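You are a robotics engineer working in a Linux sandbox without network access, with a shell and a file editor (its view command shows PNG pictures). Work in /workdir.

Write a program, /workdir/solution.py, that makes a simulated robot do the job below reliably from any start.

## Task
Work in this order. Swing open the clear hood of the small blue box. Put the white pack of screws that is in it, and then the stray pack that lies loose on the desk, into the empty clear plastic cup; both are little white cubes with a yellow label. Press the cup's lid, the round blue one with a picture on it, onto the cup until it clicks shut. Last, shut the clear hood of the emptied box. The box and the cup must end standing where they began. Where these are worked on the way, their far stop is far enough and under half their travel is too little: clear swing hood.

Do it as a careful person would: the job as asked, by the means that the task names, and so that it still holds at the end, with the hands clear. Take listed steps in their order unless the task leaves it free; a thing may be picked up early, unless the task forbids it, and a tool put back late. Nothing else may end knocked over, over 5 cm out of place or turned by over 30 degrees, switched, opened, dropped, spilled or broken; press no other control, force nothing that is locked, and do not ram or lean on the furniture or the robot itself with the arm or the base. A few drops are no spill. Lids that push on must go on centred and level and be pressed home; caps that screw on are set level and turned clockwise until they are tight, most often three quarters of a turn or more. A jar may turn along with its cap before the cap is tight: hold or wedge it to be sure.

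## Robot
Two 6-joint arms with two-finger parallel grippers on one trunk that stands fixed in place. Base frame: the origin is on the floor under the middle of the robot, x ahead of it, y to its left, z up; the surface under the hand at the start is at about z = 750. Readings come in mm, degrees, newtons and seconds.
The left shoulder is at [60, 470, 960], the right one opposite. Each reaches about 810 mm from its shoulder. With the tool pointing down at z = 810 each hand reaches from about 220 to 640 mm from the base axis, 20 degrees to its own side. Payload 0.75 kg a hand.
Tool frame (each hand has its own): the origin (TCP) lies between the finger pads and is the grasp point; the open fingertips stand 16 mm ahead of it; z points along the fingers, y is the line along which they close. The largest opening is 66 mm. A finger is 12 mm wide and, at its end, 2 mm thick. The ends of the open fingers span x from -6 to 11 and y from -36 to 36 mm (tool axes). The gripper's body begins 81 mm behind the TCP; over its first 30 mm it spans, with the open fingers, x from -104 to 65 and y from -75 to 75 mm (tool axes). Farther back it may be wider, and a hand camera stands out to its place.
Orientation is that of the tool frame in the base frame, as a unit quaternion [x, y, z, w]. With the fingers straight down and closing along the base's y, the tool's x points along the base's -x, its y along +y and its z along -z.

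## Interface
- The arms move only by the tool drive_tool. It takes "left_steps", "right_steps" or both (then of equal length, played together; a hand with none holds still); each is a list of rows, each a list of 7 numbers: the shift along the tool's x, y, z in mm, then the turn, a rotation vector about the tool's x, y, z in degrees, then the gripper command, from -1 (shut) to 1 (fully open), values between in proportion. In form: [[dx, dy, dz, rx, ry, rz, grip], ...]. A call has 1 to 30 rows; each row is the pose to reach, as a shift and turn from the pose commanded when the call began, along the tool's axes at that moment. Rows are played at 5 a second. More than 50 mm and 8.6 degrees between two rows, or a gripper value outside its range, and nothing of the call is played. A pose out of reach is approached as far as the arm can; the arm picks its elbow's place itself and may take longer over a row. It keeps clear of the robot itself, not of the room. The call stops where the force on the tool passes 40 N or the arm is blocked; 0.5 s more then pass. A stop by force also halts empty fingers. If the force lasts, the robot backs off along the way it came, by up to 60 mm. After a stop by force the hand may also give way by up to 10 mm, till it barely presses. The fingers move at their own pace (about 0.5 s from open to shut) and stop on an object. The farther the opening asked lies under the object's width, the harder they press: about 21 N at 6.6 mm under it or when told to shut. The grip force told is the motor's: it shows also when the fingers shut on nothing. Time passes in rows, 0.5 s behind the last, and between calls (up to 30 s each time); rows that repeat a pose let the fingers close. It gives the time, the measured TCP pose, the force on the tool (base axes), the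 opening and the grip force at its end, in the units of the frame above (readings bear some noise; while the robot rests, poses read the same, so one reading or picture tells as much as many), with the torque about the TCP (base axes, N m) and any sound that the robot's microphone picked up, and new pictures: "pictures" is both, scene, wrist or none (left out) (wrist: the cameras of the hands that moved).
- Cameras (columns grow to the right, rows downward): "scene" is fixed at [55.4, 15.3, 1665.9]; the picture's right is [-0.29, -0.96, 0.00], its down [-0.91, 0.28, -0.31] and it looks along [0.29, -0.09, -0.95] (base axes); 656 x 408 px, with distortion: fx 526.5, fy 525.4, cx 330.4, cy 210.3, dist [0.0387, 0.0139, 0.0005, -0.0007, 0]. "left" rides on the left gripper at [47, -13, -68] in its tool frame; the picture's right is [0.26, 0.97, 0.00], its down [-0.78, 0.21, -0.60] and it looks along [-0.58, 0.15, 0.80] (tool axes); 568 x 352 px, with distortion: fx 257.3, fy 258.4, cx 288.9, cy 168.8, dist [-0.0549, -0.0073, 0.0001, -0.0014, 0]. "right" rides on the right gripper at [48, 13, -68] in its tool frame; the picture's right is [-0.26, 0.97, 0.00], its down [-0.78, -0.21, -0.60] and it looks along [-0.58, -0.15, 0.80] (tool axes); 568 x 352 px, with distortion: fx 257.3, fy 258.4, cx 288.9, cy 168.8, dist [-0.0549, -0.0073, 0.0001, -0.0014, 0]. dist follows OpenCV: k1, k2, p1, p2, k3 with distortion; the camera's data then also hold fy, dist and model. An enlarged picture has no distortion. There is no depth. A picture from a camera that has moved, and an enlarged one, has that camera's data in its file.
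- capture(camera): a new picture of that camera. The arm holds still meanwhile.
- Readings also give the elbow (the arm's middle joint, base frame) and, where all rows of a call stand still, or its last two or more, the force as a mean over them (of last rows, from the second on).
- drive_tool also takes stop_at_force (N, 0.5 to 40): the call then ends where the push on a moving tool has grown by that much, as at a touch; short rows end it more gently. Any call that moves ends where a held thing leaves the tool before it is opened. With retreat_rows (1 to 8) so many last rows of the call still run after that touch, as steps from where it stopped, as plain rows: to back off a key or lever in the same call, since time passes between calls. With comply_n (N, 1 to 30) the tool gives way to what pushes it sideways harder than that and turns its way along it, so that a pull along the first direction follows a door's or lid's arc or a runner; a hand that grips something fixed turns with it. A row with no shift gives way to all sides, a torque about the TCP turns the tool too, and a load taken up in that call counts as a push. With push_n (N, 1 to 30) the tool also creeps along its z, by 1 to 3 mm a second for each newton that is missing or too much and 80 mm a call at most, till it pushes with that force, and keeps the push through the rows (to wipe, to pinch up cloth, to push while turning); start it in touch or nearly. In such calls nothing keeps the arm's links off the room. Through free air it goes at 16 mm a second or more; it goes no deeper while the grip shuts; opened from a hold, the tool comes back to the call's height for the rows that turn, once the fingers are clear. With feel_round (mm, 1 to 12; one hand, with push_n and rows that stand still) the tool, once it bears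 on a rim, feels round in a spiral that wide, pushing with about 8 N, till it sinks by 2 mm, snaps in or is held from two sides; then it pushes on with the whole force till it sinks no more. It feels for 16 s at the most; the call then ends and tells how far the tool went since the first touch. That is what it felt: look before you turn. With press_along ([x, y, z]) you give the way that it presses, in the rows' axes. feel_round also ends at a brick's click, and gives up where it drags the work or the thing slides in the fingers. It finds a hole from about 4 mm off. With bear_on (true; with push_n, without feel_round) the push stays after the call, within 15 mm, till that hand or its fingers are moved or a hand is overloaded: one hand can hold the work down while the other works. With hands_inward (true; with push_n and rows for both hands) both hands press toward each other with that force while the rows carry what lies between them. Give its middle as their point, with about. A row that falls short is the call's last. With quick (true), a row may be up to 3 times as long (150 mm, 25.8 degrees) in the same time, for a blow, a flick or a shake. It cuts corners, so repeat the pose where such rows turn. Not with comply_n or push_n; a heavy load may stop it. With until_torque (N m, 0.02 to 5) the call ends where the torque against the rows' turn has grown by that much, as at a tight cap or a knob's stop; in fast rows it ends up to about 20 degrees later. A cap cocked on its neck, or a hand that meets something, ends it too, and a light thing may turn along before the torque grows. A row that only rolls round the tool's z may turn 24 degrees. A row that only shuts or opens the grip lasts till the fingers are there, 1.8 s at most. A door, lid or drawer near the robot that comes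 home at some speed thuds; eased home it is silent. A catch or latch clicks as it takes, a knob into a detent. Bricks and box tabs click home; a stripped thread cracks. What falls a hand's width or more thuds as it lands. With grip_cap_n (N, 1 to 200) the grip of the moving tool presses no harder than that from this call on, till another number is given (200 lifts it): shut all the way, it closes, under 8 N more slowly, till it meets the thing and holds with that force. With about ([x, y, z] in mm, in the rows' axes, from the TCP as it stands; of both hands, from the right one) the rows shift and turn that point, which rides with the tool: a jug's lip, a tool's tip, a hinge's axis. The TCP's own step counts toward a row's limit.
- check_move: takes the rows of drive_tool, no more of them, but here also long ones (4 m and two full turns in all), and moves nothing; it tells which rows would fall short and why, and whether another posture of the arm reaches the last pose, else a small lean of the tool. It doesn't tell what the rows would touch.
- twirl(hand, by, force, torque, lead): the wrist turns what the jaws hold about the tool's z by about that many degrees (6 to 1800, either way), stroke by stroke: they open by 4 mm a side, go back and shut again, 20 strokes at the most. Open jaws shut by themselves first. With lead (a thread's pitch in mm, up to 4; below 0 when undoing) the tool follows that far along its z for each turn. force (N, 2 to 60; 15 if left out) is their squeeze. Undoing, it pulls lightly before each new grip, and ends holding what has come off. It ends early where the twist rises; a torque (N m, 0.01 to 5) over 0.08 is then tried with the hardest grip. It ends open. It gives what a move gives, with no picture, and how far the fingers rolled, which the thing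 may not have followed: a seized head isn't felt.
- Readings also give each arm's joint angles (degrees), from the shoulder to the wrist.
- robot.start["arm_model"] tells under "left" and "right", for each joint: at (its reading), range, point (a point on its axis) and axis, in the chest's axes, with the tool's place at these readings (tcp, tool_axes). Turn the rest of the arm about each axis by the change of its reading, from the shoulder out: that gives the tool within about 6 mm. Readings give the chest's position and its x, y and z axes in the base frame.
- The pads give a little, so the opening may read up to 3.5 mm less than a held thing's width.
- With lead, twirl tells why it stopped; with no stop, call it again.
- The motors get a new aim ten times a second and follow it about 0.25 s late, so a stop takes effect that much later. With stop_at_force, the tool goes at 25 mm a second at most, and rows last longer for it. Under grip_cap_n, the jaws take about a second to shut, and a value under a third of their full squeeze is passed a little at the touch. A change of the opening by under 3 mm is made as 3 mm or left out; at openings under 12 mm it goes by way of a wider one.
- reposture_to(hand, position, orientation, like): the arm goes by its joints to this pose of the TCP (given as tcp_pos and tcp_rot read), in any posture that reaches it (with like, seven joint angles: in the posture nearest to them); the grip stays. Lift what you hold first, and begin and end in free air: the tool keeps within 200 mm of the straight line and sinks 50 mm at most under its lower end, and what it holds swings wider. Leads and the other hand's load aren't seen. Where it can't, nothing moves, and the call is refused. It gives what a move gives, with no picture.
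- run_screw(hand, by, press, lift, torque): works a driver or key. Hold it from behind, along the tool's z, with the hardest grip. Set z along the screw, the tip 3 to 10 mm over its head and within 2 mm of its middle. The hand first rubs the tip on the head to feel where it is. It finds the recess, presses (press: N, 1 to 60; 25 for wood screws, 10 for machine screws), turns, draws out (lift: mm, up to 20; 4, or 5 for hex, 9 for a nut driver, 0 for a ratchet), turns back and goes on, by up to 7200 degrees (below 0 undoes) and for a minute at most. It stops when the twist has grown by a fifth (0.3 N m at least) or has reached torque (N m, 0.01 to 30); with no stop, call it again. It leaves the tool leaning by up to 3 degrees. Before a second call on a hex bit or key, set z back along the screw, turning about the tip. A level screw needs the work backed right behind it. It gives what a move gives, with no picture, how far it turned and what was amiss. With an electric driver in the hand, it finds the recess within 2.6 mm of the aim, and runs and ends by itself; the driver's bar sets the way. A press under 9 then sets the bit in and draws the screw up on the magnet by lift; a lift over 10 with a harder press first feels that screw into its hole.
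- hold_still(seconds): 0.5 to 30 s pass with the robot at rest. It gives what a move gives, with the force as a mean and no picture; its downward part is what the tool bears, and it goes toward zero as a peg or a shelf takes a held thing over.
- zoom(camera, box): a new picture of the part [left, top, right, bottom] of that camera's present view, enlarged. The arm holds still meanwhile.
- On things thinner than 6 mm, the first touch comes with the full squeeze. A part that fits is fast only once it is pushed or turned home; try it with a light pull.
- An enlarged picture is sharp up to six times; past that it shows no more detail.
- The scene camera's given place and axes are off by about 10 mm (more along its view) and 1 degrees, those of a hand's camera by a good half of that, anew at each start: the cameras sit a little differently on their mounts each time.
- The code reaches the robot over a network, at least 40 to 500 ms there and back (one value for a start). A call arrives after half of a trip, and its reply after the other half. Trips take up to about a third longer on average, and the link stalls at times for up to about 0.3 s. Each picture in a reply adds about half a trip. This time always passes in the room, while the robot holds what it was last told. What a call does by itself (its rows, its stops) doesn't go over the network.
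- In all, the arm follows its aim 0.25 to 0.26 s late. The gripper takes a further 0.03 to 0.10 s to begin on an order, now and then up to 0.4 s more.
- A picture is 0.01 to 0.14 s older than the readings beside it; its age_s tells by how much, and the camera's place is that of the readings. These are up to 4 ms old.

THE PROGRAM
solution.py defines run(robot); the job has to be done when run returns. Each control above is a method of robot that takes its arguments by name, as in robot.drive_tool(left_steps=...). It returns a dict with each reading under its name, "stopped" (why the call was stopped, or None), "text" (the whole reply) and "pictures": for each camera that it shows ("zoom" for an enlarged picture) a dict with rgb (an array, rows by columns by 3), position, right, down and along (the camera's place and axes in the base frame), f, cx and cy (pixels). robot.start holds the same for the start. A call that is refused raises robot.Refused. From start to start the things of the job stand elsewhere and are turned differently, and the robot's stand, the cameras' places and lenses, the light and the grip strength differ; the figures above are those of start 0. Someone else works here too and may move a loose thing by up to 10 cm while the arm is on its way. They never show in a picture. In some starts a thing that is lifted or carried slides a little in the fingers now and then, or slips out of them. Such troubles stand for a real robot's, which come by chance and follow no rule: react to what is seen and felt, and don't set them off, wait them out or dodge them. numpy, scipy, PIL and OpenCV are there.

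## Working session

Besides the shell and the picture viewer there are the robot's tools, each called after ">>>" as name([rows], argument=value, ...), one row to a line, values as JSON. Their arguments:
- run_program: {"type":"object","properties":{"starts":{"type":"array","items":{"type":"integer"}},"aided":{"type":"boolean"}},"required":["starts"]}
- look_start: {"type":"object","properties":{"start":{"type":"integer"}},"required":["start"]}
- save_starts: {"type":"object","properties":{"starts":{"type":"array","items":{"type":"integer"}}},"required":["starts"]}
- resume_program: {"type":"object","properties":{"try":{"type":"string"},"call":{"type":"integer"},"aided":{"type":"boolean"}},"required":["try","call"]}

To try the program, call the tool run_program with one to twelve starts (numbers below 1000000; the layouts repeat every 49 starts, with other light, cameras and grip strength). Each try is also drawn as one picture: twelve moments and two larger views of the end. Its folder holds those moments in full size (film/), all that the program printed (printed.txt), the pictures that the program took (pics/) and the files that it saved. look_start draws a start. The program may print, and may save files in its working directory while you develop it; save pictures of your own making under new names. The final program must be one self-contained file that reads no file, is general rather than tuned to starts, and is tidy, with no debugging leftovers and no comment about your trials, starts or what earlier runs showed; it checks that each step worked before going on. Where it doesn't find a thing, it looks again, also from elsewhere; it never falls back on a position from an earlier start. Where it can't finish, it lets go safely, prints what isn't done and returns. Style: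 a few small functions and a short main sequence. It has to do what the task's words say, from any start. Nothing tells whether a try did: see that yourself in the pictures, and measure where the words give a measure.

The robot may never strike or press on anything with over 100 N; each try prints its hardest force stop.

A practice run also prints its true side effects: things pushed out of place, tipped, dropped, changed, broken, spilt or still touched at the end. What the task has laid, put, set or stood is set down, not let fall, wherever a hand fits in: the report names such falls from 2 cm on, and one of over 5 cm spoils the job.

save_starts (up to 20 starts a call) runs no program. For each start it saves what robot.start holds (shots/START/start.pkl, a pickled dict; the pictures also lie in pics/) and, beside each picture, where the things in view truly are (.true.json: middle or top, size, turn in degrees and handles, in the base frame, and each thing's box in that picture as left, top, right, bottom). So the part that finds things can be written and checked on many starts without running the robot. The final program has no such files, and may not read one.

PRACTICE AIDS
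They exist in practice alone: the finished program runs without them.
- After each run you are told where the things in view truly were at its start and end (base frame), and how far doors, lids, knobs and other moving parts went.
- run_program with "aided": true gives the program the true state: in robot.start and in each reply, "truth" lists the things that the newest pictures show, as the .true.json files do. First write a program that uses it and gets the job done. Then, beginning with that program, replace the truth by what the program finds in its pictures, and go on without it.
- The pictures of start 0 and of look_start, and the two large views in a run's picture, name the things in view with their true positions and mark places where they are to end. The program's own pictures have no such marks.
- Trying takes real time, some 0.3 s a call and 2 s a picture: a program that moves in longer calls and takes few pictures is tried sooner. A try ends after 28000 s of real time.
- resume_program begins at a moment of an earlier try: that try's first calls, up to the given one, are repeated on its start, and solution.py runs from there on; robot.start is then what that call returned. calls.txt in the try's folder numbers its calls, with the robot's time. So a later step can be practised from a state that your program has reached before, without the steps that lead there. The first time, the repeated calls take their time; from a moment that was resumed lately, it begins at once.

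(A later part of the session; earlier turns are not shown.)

```bash
cd /workdir && cat src/0_head.py src/a_arm.py src/c_things.py src/d_hand.py
```

```text
"""Open the box's hood, put both packs of screws into the cup, press the lid on, and shut the hood.

Things are found by fitting their outlines to the pictures: roughly in the scene camera, then closely
in the camera of the hand that works on them. The left hand works the hood and empties the box, the
right one fills and shuts the cup. A cup that stands in the way is set aside and brought back.
"""
import re
from collections import namedtuple
from contextlib import suppress
from copy import copy
from itertools import islice, product

import cv2
import numpy as np
from scipy.ndimage import gaussian_filter
from scipy.optimize import least_squares
from scipy.spatial.transform import Rotation

DESK = 750.0
MOUNT = (173.0, 839.0)      # front and top of the stand that the arms are fixed to, and keep clear of
CRUISE = DESK + 180         # height of the TCP on its way over the things
UP = np.array([0.0, 0.0, 1.0])
TIP = np.array([3.2, 0.0, 16.0])    # between the fingertips, in the tool's axes
OPEN = 66.0
SPAN = (565.0, 585.0)       # from shoulder to wrist: at ease, and at the most
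JOINTS = [0, 1, 3, 4, 5, 6]
# Degrees by which each joint trails its command, going up and going down.
FRICTION = {1: np.array([.12, .6, .45, .15, .15, .15]), -1: -np.array([.12, 1.35, .45, .15, .25, .15])}
PLAY = np.array([0.8, 0.7, 1.0, 2.2, 1.8, 3.5])     # degrees by which the joints may be off their readings
STIFFNESS = 80.0            # of a joint: N mm of work per degree, for each degree that it is held back


class Trouble(Exception):
    """A step could not be done."""


class Slip(Trouble):
    """A thing has left the fingers."""


def must(value, complaint):
    if value is None or np.isscalar(value) and not value:
        raise Trouble(complaint)
    return value


def vec(*values):
    return np.array(values, float)


def unit(v):
    return v / np.linalg.norm(v, axis=-1, keepdims=True)


def apart(a, b):
    """Distance seen from above."""
    return np.linalg.norm(np.asarray(a)[..., :2] - np.asarray(b)[..., :2], axis=-1)


def at_height(point, z):
    return vec(point[0], point[1], z)


def heading(direction):
    return np.degrees(np.arctan2(direction[1], direction[0]))


def turn(rotvec):
    return cv2.Rodrigues(np.radians(vec(*rotvec)))[0]


def turn_of(matrix):
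    return Rotation.from_matrix(matrix).as_rotvec(degrees=True)


def attitude(yaw, pitch=0.0):
    """Tool axes with the camera looking toward yaw and the fingers down, then leant that way by pitch."""
    return turn([0, 0, yaw]) @ turn([0, -pitch, 0]) @ np.diag([-1.0, 1, -1])


def easing(steps):
    """Parts of a way, none longer than one of so many steps, slowing toward the end."""
    return 1 - np.linspace(1, 0, int(1.3 * steps) + 2)[1:] ** 1.3


# ---------------------------------------------------------------- arms

class Arm:
    """Moves one soft arm, leading each joint by its friction.

    reading and aim are poses as the motors know them. The joints are truly off by offsets,
    which gives the tool's true pose, pos and rot.
    """

    def __init__(self, robot, side):
        self.robot, self.side = robot, side
        self.model = robot.start["arm_model"][side]
        self.chest = vec(*robot.start["chest position"])
        self.shoulder = self.chest + self.model["point"][1]
        self.wrist = np.array(self.model["tool_axes"]) @ (vec(*self.model["point"][5]) - self.model["tcp"])
        self.lead, self.offsets = dict(FRICTION), np.zeros(6)
        self.opening, self.load, self.clicked = OPEN, None, False
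        self.read(robot.start)
        self.aim = self.reading

    def read(self, reply):
        self.reply, self.width = reply, reply[self.side + "_width"]
        pos, quaternion = reply[self.side + "_tcp_pos"], reply[self.side + "_tcp_rot"]
        self.reading = vec(*pos), Rotation.from_quat(quaternion).as_matrix()
        self.joints = self.inverse(*self.reading, vec(*reply[self.side + "_joint angles"])[JOINTS])[0]
        self.clicked |= bool(re.search("heard:.*(click|snap)", reply["text"]))
        self.locate()

    def locate(self):
        self.pos, self.rot, self.jacobian = self.forward(self.joints + self.offsets)

    def forward(self, joints):
        """Tool pose and Jacobian (mm and degrees per degree) at these joint angles."""
        rot, shift, axes, points = np.eye(3), self.chest, [], []
        for j, angle in zip(JOINTS, joints):
            axis, point = unit(vec(*self.model["axis"][j])), vec(*self.model["point"][j])
            axes.append(rot @ axis)
            points.append(rot @ point + shift)
            step = turn(axis * (angle - self.model["at"][j]))
            shift, rot = shift + rot @ (point - step @ point), rot @ step
        pos = rot @ self.model["tcp"] + shift
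        jacobian = np.c_[np.radians(np.cross(axes, pos - points)), axes].T
        return pos, rot @ np.transpose(self.model["tool_axes"]), jacobian

    def inverse(self, pos, rot, joints=None):
        """Joint angles for a pose, the Jacobian there, and by how much they miss it."""
        joints = vec(*self.model["at"])[JOINTS] if joints is None else joints
        for _ in range(40):
            now, axes, jacobian = self.forward(joints)
            miss = np.r_[pos - now, turn_of(rot @ axes.T)]
            if np.linalg.norm(miss) < 0.02:
                break
            step = np.linalg.solve(jacobian.T @ jacobian + 1e-3 * np.eye(6), jacobian.T @ miss)
            joints = np.clip(joints + step / max(1, np.abs(step).max() / 15),
                             *np.array(self.model["range"])[JOINTS].T)
        return joints, jacobian, np.linalg.norm(miss)

    def span(self, pos, rot):
        return np.linalg.norm(pos + rot @ self.wrist - self.shoulder)

    def reaches(self, pos, rot, span=SPAN[-1]):
        """Is the pose within reach, with the elbow and the wrist well bent?"""
        if self.span(pos, rot) > span:
            return False
        joints, _, miss = self.inverse(pos, rot)
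        return miss < 0.5 and 20 < joints[4] < 118 and abs(joints[5]) < 166

    def drawn_in(self, pos, rot):
        """A place brought toward the shoulder till the arm is at ease; stretched, it reads false forces."""
        arm = pos + rot @ self.wrist - self.shoulder
        excess = np.linalg.norm(arm[:2]) - np.sqrt(SPAN[0] ** 2 - arm[2] ** 2)
        return pos - max(excess, 0) * unit(at_height(arm, 0))

    def bearing(self, point):
        return heading(point - self.shoulder)

    def send(self, poses, **options):
        """Command these poses, with one more wherever two lie too far apart for a row."""
        steps = []
        for (before, axes), (pos, rot) in zip([self.aim] + poses, poses):
            twist = turn_of(rot @ axes.T)
            if np.linalg.norm(pos - before) > 48 or np.linalg.norm(twist) > 8.3:
                steps.append(((before + pos) / 2, turn(twist / 2) @ axes))
            steps.append((pos, rot))
        for first in range(0, len(steps), 30):
            part, (pos, rot) = steps[first:first + 30], self.aim
            rows = [[*(rot.T @ (p - pos)), *turn_of(rot.T @ r), self.opening / 33 - 1] for p, r in part]
            self.read(self.robot.drive_tool(**{self.side + "_steps": np.array(rows).tolist()}, **options))
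            self.aim = part[-1]
            stop = self.hindrance()
            if stop:
                self.aim = self.reading
            if self.load and self.width < self.load.width - 8:
                name, self.load = self.load.name, None
                raise Slip(f"the {name} has slipped from the fingers")
            if stop:
                must("left the tool" in stop, f"the {self.side} arm was stopped: {stop}")
                return self.send(steps[first + int(re.search(r"\d+", stop)[0]):], **options)

    def hindrance(self):
        """Why the last call fell short, if it did. A hand that presses too hard may be eased off without a word."""
        if self.reading[0][2] - self.aim[0][2] > max(20, 5 * self.reply[self.side + "_contact_force"][2]):
            return self.reply["stopped"] or "its push was taken off"
        return self.reply["stopped"] or "out of reach" in self.reply["text"] and "out of reach"

    def lag(self):
        """How far each joint trails its command."""
        return self.inverse(*self.aim, self.joints)[0] - self.joints

    def follow(self, poses, push=None, **options):
        """Pass through the poses, bearing down with push newtons; in free air, learn the joints' friction."""
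        joints = mark = self.joints + self.offsets
        lead, run, commands = np.clip(self.lag(), -2.5, 2.5), np.zeros(6), []
        for pos, rot in poses:
            joints, jacobian, miss = self.inverse(pos, rot, joints)
            must(miss < 10, f"the {self.side} arm does not reach that far")
            change = np.where(np.abs(joints - mark) > 0.06, joints - mark, 0)
            run, mark = np.where(run * change < 0, change, run + change), mark + change
            strain = -(push or 0) * jacobian[2] / STIFFNESS
            if push is not None:
                lead = np.where(run == 0, 0, lead)
            for way in (1, -1):
                lead = np.where(np.where(change == 0, strain, change) * way > 0.05, self.lead[way], lead)
            commands.append(self.forward(joints - self.offsets + lead + strain)[:2])
        self.send(commands + commands[-1:], **options)
        if push is None:
            for way in (1, -1):
                lag = np.clip(self.lag(), FRICTION[way] - 0.6, FRICTION[way] + 0.6)
                self.lead[way] = np.where(run * way > 0, 0.4 * self.lead[way] + 0.6 * lag, self.lead[way])

    def swing(self, pos, rot, **options):
        """Go to a pose with all joints turning evenly, which keeps the whole way within reach."""
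        start, poses = self.joints + self.offsets, []
        change = self.inverse(pos, rot)[0] - start
        for part in easing(max(np.linalg.norm(change) / 5.5, np.linalg.norm(pos - self.pos) / 30)):
            point, axes, _ = self.forward(start + part * change)
            poses.append((at_height(point, max(point[2], min(self.pos[2], pos[2]) - 5)), axes))
        self.follow(poses, **options)
        log(self.side, 'swing', pos, 'err', self.pos - pos, 'low', min(p[2] for p, _ in poses)) #DBG

    def move(self, pos, rot=None, step=20, within=np.inf):
        """Go straight to a pose, and correct till the reading is within so many mm of it."""
        rot = self.rot if rot is None else rot
        for _ in range(4):
            shift, twist = pos - self.pos, turn_of(rot @ self.rot.T)
            parts = easing(max(np.linalg.norm(shift) / step, np.linalg.norm(twist) / 5))
            self.follow([(self.pos + shift * part, turn(twist * part) @ self.rot) for part in parts])
            log(self.side, 'move', pos, 'err', self.pos - pos, turn_of(self.rot @ rot.T), 'F', vec(*self.reply[self.side + '_contact_force']), 'w', self.width) #DBG
            if np.linalg.norm(self.pos - pos) < within:
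                break

    def ease(self):
        """Stop pushing without moving; fingers that open under load wedge on a thing, or flick it away."""
        self.follow([(self.pos, self.rot)] * 2, 0)

    def grip(self, opening, force=200):
        self.opening = opening
        self.send([self.aim] * (4 if force == 200 else 9), grip_cap_n=force)
        log(self.side, 'grip', opening, force, '->', self.width, self.reply[self.side + '_gripper_force']) #DBG
        return self.width


# ---------------------------------------------------------------- what the things look like

HINGE = 30.0                # the hood's axis above the tray's rim
HOOD_TRAVEL = 72.0
# The shut hood's arch from its lip to its back edge, (x, z) from the axis.
ARCH = np.array([(-35.9, -26.2), (-36.4, -10), (-35.9, 0), (-34.8, 10), (-32.3, 20.2), (-27.7, 29.3), (-20.5, 35.3),
                 (-12.3, 38.9), (-5, 39.4), (3, 38.4), (12.3, 35.3), (20.5, 31.3), (28.7, 25.2), (34.8, 17.2),
                 (36.9, 10), (35.9, 2), (30.7, -4.5)])


def facing(pieces, inner, eye):
    """The pieces, run so that a point lies on their inner side as seen from the eye."""
    side = (np.cross(pieces[:, 1] - pieces[:, 0], inner - pieces[:, 0]) * (eye - pieces[:, 0])).sum(1)
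    return np.where(side[:, None, None] > 0, pieces, pieces[:, ::-1])


def finger_model(eye):
    """The dark open fingers, in the tool's axes."""
    sides = ([[15.3, 48.9, -18], [8.5, 35.2, 15]], [[7.5, 33, 16], [-1, 33, 16]], [[-2, 33.1, 15], [-13.5, 36.1, -18]])
    pieces = [facing(outline(np.multiply(side, [1, way, 1]), count), vec(3, 34.5 * way, 5), eye)[:, ::-1]
              for way in (1, -1) for side, count in zip(sides, (14, 8, 14))]
    return [Edges(np.concatenate(pieces), "grey", True, 0.1, 1)]


def pack_model(eye):
    return [Edges(rectangle(12.85, 12.85, 0, 3), "grey", True, 0.06, 1)]


def pale_pack_model(eye):
    """A pack on any ground; on a white one it may be the darker of the two."""
    return [Edges(rectangle(12.85, 12.85, 0, 3), "grey", False, 0.03, 1)]


def tipped_pack_model(eye):
    return [Edges(rectangle(12.85, 10.85, 0, 3), "grey", False, 0.03, 1)]


def upturned_label_model(eye):
    return [Edges(rectangle(11.7, 9.8, 0, 2)[:, ::-1], "blue", True, 0.05, 1)]


def label_model(eye):
    """The yellow label on a pack's front, from the middle of its top."""
    sides = outline([[-13, 11.7, -15], [-13, 11.7, -2], [-13, -11.7, -2], [-13, -11.7, -15]], 30)
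    return [Edges(facing(sides, vec(-13, 0, -11), eye)[:, ::-1], "blue", True, 0.1, 1)]


def cup_model(eye):
    return [Edges(circle(27.2, 0), "grey", False, 0.015, 0.65), Edges(circle(18.8, -88), "grey", False, 0.015, 0.35)]


def lid_model(eye):
    return [Edges(circle(19.25, 0), "red", True, 0.04, 0.3), Edges(circle(23.15, 0), "red", True, 0.04, 0.3),
            Edges(circle(31.45, -2), "blue", True, 0.04, 0.4)]


def glaring_lid_model(eye):
    """The lid with a lamp mirrored in its flat top: a white disc in a blue rim."""
    return [Edges(circle(28.9, 0), "red", True, 0.1, 0.5), Edges(circle(28.9, 0)[:, ::-1], "blue", True, 0.04, 0.5)]


def box_model(eye, angle=0.0):
    """The blue tray and hinge pins, and the clear hood swung open by an angle; from the left, only its far cheek."""
    hinge, side = HINGE * UP, 5.5 * unit(np.cross([0, 1, 0], eye - HINGE * UP))
    pins = [facing(outline([[0, 32 * way, HINGE], [0, 38 * way, HINGE]], 5) + side * k, hinge, eye)
            for way in (1, -1) for k in (1, -1)]
    arches = [outline(np.insert(ARCH, 1, y, 1), 36) for y in (-38.5, 38.5)]
    ends = [outline([[x, -36, z], [x, 36, z]], count) for (x, z), count in zip(ARCH[[0, -1]], (18, 13))]
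    cheeks = [outline([[-35.8, y, -24.4], [-14.4, y, -11.8]], 12) for y in (-38, 38) if y < 0 or eye[1] < 36]
    hood = [Edges(np.concatenate(part) @ turn([0, angle, 0]).T + hinge, "grey", False, 0.02, weight)
            for part, weight in ((arches, 0.2), (ends, 0.16), (cheeks, 0.16))]
    return [Edges(rectangle(39.4, 36.8, 0, 6) + [7, 0, 0], "blue", True, 0.04, 0.37),
            Edges(np.concatenate(pins), "blue", True, 0.04, 0.11), *hood]


# level: the height of a model's origin; top: of the thing; yaws and extras: what is tried first;
# least: the match that counts as seen; lean: how well a sight tells the upright, in degrees.
Kind = namedtuple("Kind", "name models level top radius width square yaws extras least lean")
PACK = Kind("pack", [pack_model], DESK + 21.5, DESK + 22, 18, 26, 10, range(-45, 45, 10), [()], 0.6, 20)
BOXED = PACK._replace(level=PACK.level + 4)
PALE = PACK._replace(models=[pale_pack_model], least=0.64)
STACKED = [PALE._replace(level=DESK + height) for height in (29, 43, 57, 71)]       # in the tapering cup
TIPPED = PALE._replace(models=[tipped_pack_model, upturned_label_model], level=DESK + 25.5, top=DESK + 26,
                       yaws=range(-90, 90, 10))
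CUP = Kind("cup", [cup_model], DESK + 89.5, DESK + 90, 28, 54, 0, [0], [()], 0.4, 1.0)
LID = Kind("lid", [lid_model, glaring_lid_model], DESK + 116, DESK + 116, 32, 63, 0, [0], [()], 0.5, 0.4)
FALLEN = LID._replace(level=DESK + 7, top=DESK + 7)
STAND = LID._replace(top=DESK + 108, radius=18, width=36)
SEALED = LID._replace(name="shut cup", level=DESK + 93, top=DESK + 93)
BOX = Kind("box", [box_model], DESK + 8, DESK + 82, 55, 84, 35, range(-24, 25, 6),
           [(angle,) for angle in range(0, 73, 9)], 0.35, 1.5)


def recognise(view, kind, near, radius, avoid=(), lean=3.0):
    """The best sight of a thing near a point; its match tells whether it is there at all."""
    near, reach = at_height(near, kind.level), np.clip(2.5 * view.scale(near), 3, 14)

    def best(starts):
        fits = [(snap(view, model, pos, rot, [5, 5, 1.5, lean, lean, 6] + [12] * len(extra), reach, extra), model)
                for model, pos, rot, extra in starts]
        return max(fits, key=lambda fit: fit[0].match)

    def level_part(model):
        return [edges for edges in model(500 * UP) if np.abs(edges.pieces[..., 2]).max() < 5]

    sight, model = best((model, pos, rot, extra) for model in kind.models for extra in kind.extras[::4]
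                        for pos, rot in scan(view, level_part(model), near, radius, kind.yaws, avoid))
    return best((model, sight.pos, sight.rot, extra) for extra in kind.extras)[0]._replace(kind=kind)


# ---------------------------------------------------------------- hands

def hull(opening):
    """Points on the outside of a hand, from between its fingertips, in the tool's axes."""
    fingers = [(x, way * (opening / 2 + y), 16 - back) for back in range(0, 97, 8) for way in (1, -1)
               for x in (8.2 + 0.21 * back, max(-1.7 - 0.35 * back, -29)) for y in (0, min(1.5 + 0.41 * back, 24))]
    camera = product((38, 55), range(-26, 27, 13), [-64])
    body = [(x, y, z) for x in np.linspace(-104, 65, 14) for z in (-81, -130)
            for y in np.linspace(-1, 1, 11) * np.interp(x, (-104, -26, 26, 65), (26, 75, 75, 30))]
    wrist = product((-45, 0, 45), (-45, 0, 45), range(-150, -251, -25))
    return np.array([*fingers, *camera, *body, *wrist]) - TIP


def gap(points, thing):
    """How far these points keep from a thing, taken as a round or square column."""
    kind, beyond = thing.kind, np.abs((points - thing.pos) @ thing.rot)[..., :2] - thing.kind.square
    beside = np.linalg.norm(np.maximum(beyond, 0), axis=-1) + kind.square - kind.width / 2
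    return np.maximum(beside, points[..., 2] - kind.top).min()


def clearance(points, things):
    """How far these points keep from the things and from the arms' stand."""
    return min([(points[..., ::2] - MOUNT).max(-1).min()] + [gap(points, thing) for thing in things])


def in_tool(view, pos, rot):
    """A view in the axes of a tool that has this pose."""
    return view.moved(-rot.T @ pos, rot.T)


# What a hand holds: its name, its place in the tool's axes, its width, and the hand's pitch when it took it.
Load = namedtuple("Load", "name offset width pitch")


class Hand(Arm):
    """An arm with its camera. Its own fingers tell it how the camera sits, and the things how the joints do."""

    def __init__(self, robot, side):
        self.pictures, self.mount = [], None
        self.seen, self.last, self.clues = {}, None, []
        self.tilt = 0.0     # of the thing that it saw last
        super().__init__(robot, side)
        self.camera = in_tool(View(robot.start["pictures"][side]), *self.reading)

    def read(self, reply):
        super().read(reply)
        picture = (reply.get("pictures") or {}).get(self.side)
        if picture and self.width > OPEN - 1:
            self.pictures.append(picture)
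            self.mount, self.pictured = None, self.reading

    def grip(self, opening, force=200):
        self.last = None
        return super().grip(opening, force)

    def in_room(self, view):
        """A view given in the tool's axes, from where the camera truly is."""
        if self.mount is None:
            blend = np.mean([picture["rgb"] for picture in self.pictures], 0)
            fingers = in_tool(View({**self.pictures[-1], "rgb": blend}), *self.pictured)
            self.mount = max((snap(fingers, finger_model, vec(*shift), np.eye(3), [6, 6, 6, .4, .4, .4], 12)
                              for shift in product((-9, 0, 9), (-9, 0, 9), (-7, 7))), key=lambda sight: sight.match)
            log(self.side, 'mount', len(self.pictures), self.mount.pos, self.mount.match) #DBG
        return in_tool(view, self.mount.pos, self.mount.rot).moved(self.pos, self.rot)

    def look(self, point, radius):
        box = self.in_room(self.camera).window(point, radius)
        picture = self.robot.zoom(camera=self.side, box=box)["pictures"]["zoom"]
        return self.in_room(in_tool(View(picture), *self.reading))

    def learn(self, sight):
        """Fit the joints' offsets to all sights so far: things stand upright at a known height, and stay put.

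        A sight is kept as a matrix that gives the thing's place and tilt from the offsets and a 1.
        """
        kind, turning = sight.kind, self.jacobian[3:]
        slope = np.r_[self.jacobian[:3] + np.cross(np.radians(turning.T), sight.pos - self.pos).T, turning[:2]]
        tilt = np.degrees(np.cross(UP, sight.rot[:, 2]))[:2]
        form = np.c_[slope, np.r_[sight.pos - kind.level * UP, tilt] - slope @ self.offsets]
        self.clues += list(form[2:] / [[1.5], [kind.lean], [kind.lean]])
        if self.last is kind:
            drift = (form - self.seen[kind.name])[:2]
            if np.linalg.norm(drift @ np.r_[self.offsets, 1]) < 3 + np.linalg.norm(drift[:, :6] * PLAY):
                self.clues += list(drift / 0.8)
        self.seen[kind.name], self.last, self.tilt = form, kind, np.linalg.norm(tilt)
        before, clues = self.rot, np.r_[self.clues, np.eye(6, 7) / PLAY[:, None]]
        self.offsets = least_squares(lambda offsets: clues @ np.r_[offsets, 1], self.offsets, loss="soft_l1").x
        self.locate()
        return sight._replace(pos=self.recall(kind), rot=turn([0, 0, heading(self.rot @ before.T @ sight.rot[:, 0])]))

    def recall(self, kind):
        """Where this hand saw such a thing last, by all that it knows now."""
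        return at_height(self.seen[kind.name] @ np.r_[self.offsets, 1], kind.level)

    def sight(self, thing, radius=20):
        """Where a thing is now, if it is near where it was; just where it is expected, a fainter sight will do."""
        sight = recognise(self.look(thing.pos, thing.kind.radius + radius), thing.kind, thing.pos, radius)
        log(self.side, 'sight', sight.kind.name, sight.pos, turn_of(sight.rot), sight.extra, sight.match) #DBG
        if sight.match < thing.kind.least * (0.8 if apart(sight.pos, thing.pos) < 10 else 1):
            return None
        sight = self.learn(sight)
        log('   ->', sight.pos, 'off', self.offsets, TRUTH(self.robot, sight)) #DBG
        return sight

    def travel(self, pos, rot):
        """Go up, across and down to near a pose; to and from its parking place the arm swings round drawn in."""
        watch = {"pictures": "wrist"} if len(self.pictures) < 7 else {}
        if apart(self.pos, pos) > 40 or np.linalg.norm(turn_of(rot @ self.rot.T)) > 30:
            if self.pos[2] < CRUISE - 10:
                self.move(self.drawn_in(at_height(self.pos, CRUISE), self.rot))
            near, far = sorted((self.pos, pos), key=lambda point: apart(point, self.shoulder))
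            if apart(near, self.shoulder) < 280 and abs(self.bearing(far) - self.bearing(near)) > 15:
                corner = self.shoulder + 290 * unit(at_height(far - self.shoulder, 0)) + 50 * UP
                self.swing(corner, attitude(self.bearing(far)), **watch)
            self.swing(self.drawn_in(at_height(pos, max(pos[2], CRUISE)), rot), rot, **watch)
        self.move(self.drawn_in(pos, rot), rot, 30)

    def park(self):
        """Take the hand aside, out of the scene camera's and the other arm's way."""
        place = self.shoulder + (vec(200, -30, 80) if self.side == "left" else vec(220, -130, 80))
        if np.linalg.norm(self.pos - place) > 20:
            self.travel(place, attitude(self.bearing(place)))
```

>>> run_program(starts=[1393,1334,1344,1358,1373,1402,1442,1381], aided=true)

```text
start 1393: the program ran to its end; ended at 529 s after 264 calls; force stops 0; side effects: none; picture: runs/069_start1393/film.png
truly, at the start (base frame, mm): clear swing hood middle [518.0, 25.0, 803.0], turned to -0.0 degrees (shut 0.0, open 72.0); sealed pack of screws middle [517.0, 25.0, 765.0], turned -90.0 degrees; clear water cup middle [494.0, -132.0, 795.0], turned 92.0 degrees; sealed pack of screws middle [373.0, -368.0, 761.0], turned 169.0 degrees; blue bottle cap middle [588.0, 229.0, 1061.0], turned -50.0 degrees; blue cup lid middle [480.0, -300.0, 863.0], turned -90.0 degrees; large water bottle middle [588.0, 229.0, 907.0], turned -50.0 degrees; blue swing-hood box middle [529.0, 25.0, 772.0], turned -90.0 degrees; white talc bottle middle [480.0, -300.0, 803.0], turned -90.0 degrees
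truly, at the end (base frame, mm): clear swing hood middle [518.0, 27.0, 803.0], turned to -0.0 degrees (shut 0.0, open 72.0); blue bottle cap middle [588.0, 229.0, 1061.0], turned -50.0 degrees; white talc bottle cap middle [480.0, -300.0, 855.0], turned -90.0 degrees; black head mount plate middle [574.0, -544.0, 758.0], turned -86.0 degrees; short side strap middle [572.0, -509.0, 757.0]; large water bottle middle [588.0, 229.0, 907.0], turned -50.0 degrees; white talc bottle middle [480.0, -300.0, 803.0], turned -90.0 degrees; black head strap middle [618.0, -546.0, 759.0]
truly, parts that move: clear swing hood turns from 0 (shut) to 72 (open) degrees: -0 at the start, -0 to 72 on the way, -0 at the end; watch bracelet end turns from 0 (shut) to 100 (open) degrees: -0 at the start, -0 to -0 on the way, -0 at the end
Done.

start 1334: the program ran to its end; ended at 570 s after 291 calls; force stops 1, the hardest at 40 N; side effects: none; picture: runs/069_start1334/film.png
truly, at the start (base frame, mm): clear swing hood middle [468.0, 75.0, 803.0], turned to -0.0 degrees (shut 0.0, open 72.0); sealed pack of screws middle [467.0, 75.0, 765.0], turned -90.0 degrees; clear water cup middle [303.0, 45.0, 795.0], turned 68.0 degrees; sealed pack of screws middle [318.0, -281.0, 761.0], turned -119.0 degrees; blue cup lid middle [430.0, -250.0, 863.0], turned -90.0 degrees; white talc bottle middle [430.0, -250.0, 803.0], turned -90.0 degrees; blue bottle cap middle [538.0, 279.0, 1061.0], turned -50.0 degrees; loudspeaker module middle [534.0, -168.0, 755.0], turned -87.0 degrees; large water bottle middle [538.0, 279.0, 907.0], turned -50.0 degrees; blue swing-hood box middle [479.0, 75.0, 772.0], turned -90.0 degrees; white phone battery middle [583.0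, -146.0, 755.0], turned -87.0 degrees; used tissue wad middle [596.0, -201.0, 753.0]; opened grey phone middle [597.0, -145.0, 753.0], turned -87.0 degrees; red precision screwdriver middle [609.0, -46.0, 754.0], turned -131.0 degrees
truly, at the end (base frame, mm): clear swing hood middle [465.0, 79.0, 803.0], turned to -0.0 degrees (shut 0.0, open 72.0); sealed pack of screws middle [301.0, 46.0, 780.0], turned 150.0 degrees; clear water cup middle [301.0, 46.0, 795.0], turned 70.0 degrees; sealed pack of screws middle [299.0, 47.0, 802.0], turned 158.0 degrees; large water bottle middle [538.0, 279.0, 907.0], turned -50.0 degrees; black head mount plate middle [524.0, -495.0, 758.0], turned -86.0 degrees; short side strap middle [522.0, -459.0, 757.0]; light blue taped cable middle [536.0, -653.0, 713.0]; white talc bottle cap middle [430.0, -250.0, 855.0], turned -90.0 degrees; blue cup lid middle [301.0, 46.0, 840.0], turned -51.0 degrees
truly, parts that move: clear swing hood turns from 0 (shut) to 72 (open) degrees: -0 at the start, -0 to 72 on the way, -0 at the end; watch bracelet end turns from 0 (shut) to 100 (open) degrees: -0 at the start, -0 to -0 on the way, -0 at the end; warmer switch slides from 0 (shut) to 16 (open) mm: -0 at the start, -0 to -0 on the way, -0 at the end
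Done.

start 1344: the program ran to its end; ended at 752 s after 369 calls; force stops 0; side effects: none; picture: runs/069_start1344/film.png
truly, at the start (base frame, mm): clear swing hood middle [518.0, 25.0, 803.0], turned to -0.0 degrees (shut 0.0, open 72.0); sealed pack of screws middle [517.0, 25.0, 765.0], turned -90.0 degrees; clear water cup middle [494.0, -132.0, 795.0], turned 92.0 degrees; sealed pack of screws middle [373.0, -368.0, 761.0], turned 169.0 degrees; blue bottle cap middle [588.0, 229.0, 1061.0], turned -50.0 degrees; large water bottle middle [588.0, 229.0, 907.0], turned -50.0 degrees; blue swing-hood box middle [529.0, 25.0, 772.0], turned -90.0 degrees; blue cup lid middle [480.0, -300.0, 863.0], turned -90.0 degrees; white talc bottle middle [480.0, -300.0, 803.0], turned -90.0 degrees; red precision screwdriver middle [659.0, -96.0, 754.0], turned -131.0 degrees
truly, at the end (base frame, mm): clear swing hood middle [529.0, 22.0, 797.0], turned to 71.9 degrees (shut 0.0, open 72.0); sealed pack of screws middle [494.0, -134.0, 782.0], turned -131.0 degrees; clear water cup middle [493.0, -134.0, 795.0], turned 95.0 degrees; sealed pack of screws middle [492.0, -132.0, 804.0], turned -45.0 degrees; blue bottle cap middle [588.0, 229.0, 1061.0], turned -50.0 degrees; blue cup lid middle [480.0, -300.0, 863.0], turned -90.0 degrees; black head mount plate middle [574.0, -545.0, 758.0], turned -86.0 degrees; large water bottle middle [588.0, 229.0, 907.0], turned -50.0 degrees; short side strap middle [572.0, -509.0, 757.0]; warmer switch middle [537.0, 664.0, 783.0], slid to -0.0 (shut 0.0, open 16.0); white talc bottle middle [480.0, -300.0, 803.0], turned -90.0 degrees
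truly, parts that move: clear swing hood turns from 0 (shut) to 72 (open) degrees: -0 at the start, -0 to 72 on the way, 71.9 at the end; warmer switch slides from 0 (shut) to 16 (open) mm: -0 at the start, -0 to -0 on the way, -0 at the end; watch bracelet end turns from 0 (shut) to 100 (open) degrees: -0 at the start, -0 to -0 on the way, -0 at the end
Trouble: the stray is not in the cup
The stray does not show.
The stray does not show.
Trouble: a thing is not to be seen
The stray does not show.
The stray does not show.
Trouble: a thing is not to be seen
The stray does not show.
Trouble: a thing is not to be seen
The stray does not show.
The stray does not show.
Trouble: a thing is not to be seen
The stray does not show.
Trouble: a thing is not to be seen
Not done: put the stray pack into the cup, press the lid onto the cup, bring the cup back, shut the hood, leave the cup where it began

start 1358: the program ran to its end; ended at 476 s after 244 calls; force stops 0; side effects: none; picture: runs/069_start1358/film.png
truly, at the start (base frame, mm): clear swing hood middle [468.0, 25.0, 803.0], turned to -0.0 degrees (shut 0.0, open 72.0); sealed pack of screws middle [467.0, 25.0, 765.0], turned -90.0 degrees; clear water cup middle [440.0, -211.0, 795.0], turned -7.0 degrees; sealed pack of screws middle [329.0, -297.0, 761.0], turned 155.0 degrees; blue cup lid middle [430.0, -300.0, 863.0], turned -90.0 degrees; white talc bottle middle [430.0, -300.0, 803.0], turned -90.0 degrees; blue bottle cap middle [538.0, 229.0, 1061.0], turned -50.0 degrees; large water bottle middle [538.0, 229.0, 907.0], turned -50.0 degrees; blue swing-hood box middle [479.0, 25.0, 772.0], turned -90.0 degrees; loudspeaker module middle [534.0, -218.0, 755.0], turned -87.0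 degrees; white phone battery middle [583.0, -196.0, 755.0], turned -87.0 degrees; used tissue wad middle [596.0, -251.0, 753.0]; opened grey phone middle [597.0, -195.0, 753.0], turned -87.0 degrees
truly, at the end (base frame, mm): clear swing hood middle [464.0, 26.0, 803.0], turned to -0.0 degrees (shut 0.0, open 72.0); black head mount plate middle [524.0, -545.0, 758.0], turned -86.0 degrees; white talc bottle cap middle [430.0, -300.0, 855.0], turned -90.0 degrees; short side strap middle [522.0, -509.0, 757.0]; large water bottle middle [538.0, 229.0, 907.0], turned -50.0 degrees; black head strap middle [568.0, -547.0, 759.0]; white talc bottle middle [430.0, -300.0, 803.0], turned -90.0 degrees; light blue taped cable middle [536.0, -703.0, 713.0]
truly, parts that move: clear swing hood turns from 0 (shut) to 72 (open) degrees: -0 at the start, -0 to 72 on the way, -0 at the end; watch bracelet end turns from 0 (shut) to 100 (open) degrees: -0 at the start, -0 to -0 on the way, -0 at the end
Done.

start 1373: the program ran to its end; ended at 516 s after 294 calls; force stops 0; side effects: none; picture: runs/069_start1373/film.png
truly, at the start (base frame, mm): clear swing hood middle [468.0, 25.0, 803.0], turned to -0.0 degrees (shut 0.0, open 72.0); sealed pack of screws middle [467.0, 25.0, 765.0], turned -90.0 degrees; clear water cup middle [378.0, -58.0, 795.0], turned 158.0 degrees; sealed pack of screws middle [237.0, -280.0, 761.0], turned -103.0 degrees; blue bottle cap middle [538.0, 229.0, 1061.0], turned -50.0 degrees; blue cup lid middle [430.0, -300.0, 863.0], turned -90.0 degrees; large water bottle middle [538.0, 229.0, 907.0], turned -50.0 degrees; white talc bottle middle [430.0, -300.0, 803.0], turned -90.0 degrees; blue swing-hood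 box middle [479.0, 25.0, 772.0], turned -90.0 degrees; loudspeaker module middle [534.0, -218.0, 755.0], turned -87.0 degrees
truly, at the end (base frame, mm): clear swing hood middle [469.0, 27.0, 803.0], turned to -0.0 degrees (shut 0.0, open 72.0); clear water cup middle [376.0, -54.0, 795.0], turned 156.0 degrees; black head mount plate middle [524.0, -544.0, 758.0], turned -86.0 degrees; short side strap middle [522.0, -509.0, 757.0]; white talc bottle cap middle [430.0, -300.0, 855.0], turned -90.0 degrees; large water bottle middle [538.0, 229.0, 907.0], turned -50.0 degrees; black head strap middle [568.0, -546.0, 759.0]; white talc bottle middle [430.0, -300.0, 803.0], turned -90.0 degrees; light blue taped cable middle [536.0, -703.0, 713.0]
truly, parts that move: clear swing hood turns from 0 (shut) to 72 (open) degrees: -0 at the start, -0 to 72 on the way, -0 at the end; watch bracelet end turns from 0 (shut) to 100 (open) degrees: -0 at the start, -0 to -0 on the way, -0 at the end; warmer switch slides from 0 (shut) to 16 (open) mm: -0 at the start, -0 to -0 on the way, -0 at the end
Done.

start 1402: the program ran to its end; ended at 638 s after 282 calls; force stops 0; side effects: none; picture: runs/069_start1402/film.png
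truly, at the start (base frame, mm): clear swing hood middle [518.0, 25.0, 803.0], turned to -0.0 degrees (shut 0.0, open 72.0); sealed pack of screws middle [517.0, 25.0, 765.0], turned -90.0 degrees; clear water cup middle [457.0, -217.0, 795.0], turned -51.0 degrees; sealed pack of screws middle [355.0, -293.0, 761.0], turned 66.0 degrees; blue cup lid middle [480.0, -300.0, 863.0], turned -90.0 degrees; white talc bottle middle [480.0, -300.0, 803.0], turned -90.0 degrees; large water bottle middle [588.0, 229.0, 907.0], turned -50.0 degrees; blue swing-hood box middle [529.0, 25.0, 772.0], turned -90.0 degrees; short side strap middle [572.0, -509.0, 757.0]; loudspeaker module middle [584.0, -218.0, 755.0], turned -87.0 degrees; black head mount plate middle [574.0, -545.0, 758.0], turned -86.0 degrees; green main board middle [666.0, -350.0, 755.0], turned 112.0 degrees; used tissue wad middle [646.0, -251.0, 753.0]; black head strap middle [618.0, -547.0, 759.0]; white phone battery middle [633.0, -196.0, 755.0], turned -87.0 degrees; opened grey phone middle [647.0, -195.0, 753.0], turned -87.0 degrees
truly, at the end (base frame, mm): clear swing hood middle [516.0, 26.0, 803.0], turned to -0.0 degrees (shut 0.0, open 72.0); sealed pack of screws middle [454.0, -218.0, 781.0], turned -77.0 degrees; clear water cup middle [454.0, -219.0, 795.0], turned -51.0 degrees; white talc bottle cap middle [480.0, -300.0, 855.0], turned -90.0 degrees; black head mount plate middle [574.0, -545.0, 758.0], turned -86.0 degrees; large water bottle middle [588.0, 229.0, 907.0], turned -50.0 degrees; short side strap middle [572.0, -509.0, 757.0]; white talc bottle middle [480.0, -300.0, 803.0], turned -90.0 degrees; black head strap middle [618.0, -547.0, 759.0]
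truly, parts that move: clear swing hood turns from 0 (shut) to 72 (open) degrees: -0 at the start, -0 to 72 on the way, -0 at the end; watch bracelet end turns from 0 (shut) to 100 (open) degrees: -0 at the start, -0 to -0 on the way, -0 at the end
Trouble: the stray is not where it was
Done.

start 1442: the program ran to its end; ended at 585 s after 256 calls; force stops 0; side effects: none; picture: runs/069_start1442/film.png
truly, at the start (base frame, mm): clear swing hood middle [518.0, 25.0, 803.0], turned to -0.0 degrees (shut 0.0, open 72.0); sealed pack of screws middle [517.0, 25.0, 765.0], turned -90.0 degrees; clear water cup middle [494.0, -132.0, 795.0], turned 92.0 degrees; sealed pack of screws middle [373.0, -368.0, 761.0], turned 169.0 degrees; large water bottle middle [588.0, 229.0, 907.0], turned -50.0 degrees; blue swing-hood box middle [529.0, 25.0, 772.0], turned -90.0 degrees; blue cup lid middle [480.0, -300.0, 863.0], turned -90.0 degrees; white talc bottle middle [480.0, -300.0, 803.0], turned -90.0 degrees; red precision screwdriver middle [659.0, -96.0, 754.0], turned -131.0 degrees
truly, at the end (base frame, mm): clear swing hood middle [517.0, 25.0, 803.0], turned to -0.0 degrees (shut 0.0, open 72.0); white talc bottle cap middle [480.0, -300.0, 855.0], turned -90.0 degrees; black head mount plate middle [574.0, -545.0, 758.0], turned -86.0 degrees; large water bottle middle [588.0, 229.0, 907.0], turned -50.0 degrees; short side strap middle [572.0, -509.0, 757.0]; white talc bottle middle [480.0, -300.0, 803.0], turned -90.0 degrees
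truly, parts that move: clear swing hood turns from 0 (shut) to 72 (open) degrees: -0 at the start, -0 to 72 on the way, -0 at the end; warmer switch slides from 0 (shut) to 16 (open) mm: -0 at the start, -0 to -0 on the way, -0 at the end; watch bracelet end turns from 0 (shut) to 100 (open) degrees: -0 at the start, -0 to -0 on the way, -0 at the end
Done.

start 1381: the program ran to its end; ended at 489 s after 251 calls; force stops 0; side effects: none; picture: runs/069_start1381/film.png
truly, at the start (base frame, mm): clear swing hood middle [518.0, 75.0, 803.0], turned to -0.0 degrees (shut 0.0, open 72.0); sealed pack of screws middle [517.0, 75.0, 765.0], turned -90.0 degrees; clear water cup middle [408.0, -180.0, 795.0], turned -30.0 degrees; sealed pack of screws middle [308.0, -332.0, 761.0], turned -63.0 degrees; blue cup lid middle [480.0, -250.0, 863.0], turned -90.0 degrees; white talc bottle middle [480.0, -250.0, 803.0], turned -90.0 degrees; blue swing-hood box middle [529.0, 75.0, 772.0], turned -90.0 degrees; large water bottle middle [588.0, 279.0, 907.0], turned -50.0 degrees; short side strap middle [572.0, -459.0, 757.0]; black head mount plate middle [574.0, -494.0, 758.0], turned -86.0 degrees; loudspeaker module middle [584.0, -168.0, 755.0], turned -87.0 degrees; black head strap middle [618.0, -496.0, 759.0]; red precision screwdriver middle [659.0, -46.0, 754.0], turned -131.0 degrees; green main board middle [666.0, -300.0, 755.0], turned 112.0 degrees; used tissue wad middle [646.0, -201.0, 753.0]; white phone battery middle [633.0, -146.0, 755.0], turned -87.0 degrees
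truly, at the end (base frame, mm): clear swing hood middle [514.0, 75.0, 803.0], turned to -0.0 degrees (shut 0.0, open 72.0); sealed pack of screws middle [410.0, -178.0, 780.0], turned -178.0 degrees; clear water cup middle [409.0, -178.0, 795.0], turned -36.0 degrees; large water bottle middle [588.0, 279.0, 907.0], turned -50.0 degrees; black head mount plate middle [574.0, -494.0, 758.0], turned -86.0 degrees; short side strap middle [572.0, -459.0, 757.0]; white talc bottle cap middle [480.0, -250.0, 855.0], turned -90.0 degrees; light blue taped cable middle [586.0, -653.0, 713.0]
truly, parts that move: clear swing hood turns from 0 (shut) to 72 (open) degrees: -0 at the start, -0 to 72 on the way, -0 at the end; watch bracelet end turns from 0 (shut) to 100 (open) degrees: -0 at the start, -0 to -0 on the way, -0 at the end
Done.
```

```bash
cd /workdir && for d in runs/069_*; do echo $d; grep -a "incup" $d/printed.txt | cut -c1-260; done; grep -an -B8 -A6 "incup" runs/069_start1344/printed.txt | cut -c1-220 | tail -45
```

```text
runs/069_start1334
runs/069_start1344
runs/069_start1358
runs/069_start1373
runs/069_start1381
runs/069_start1393
runs/069_start1402
runs/069_start1442
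```

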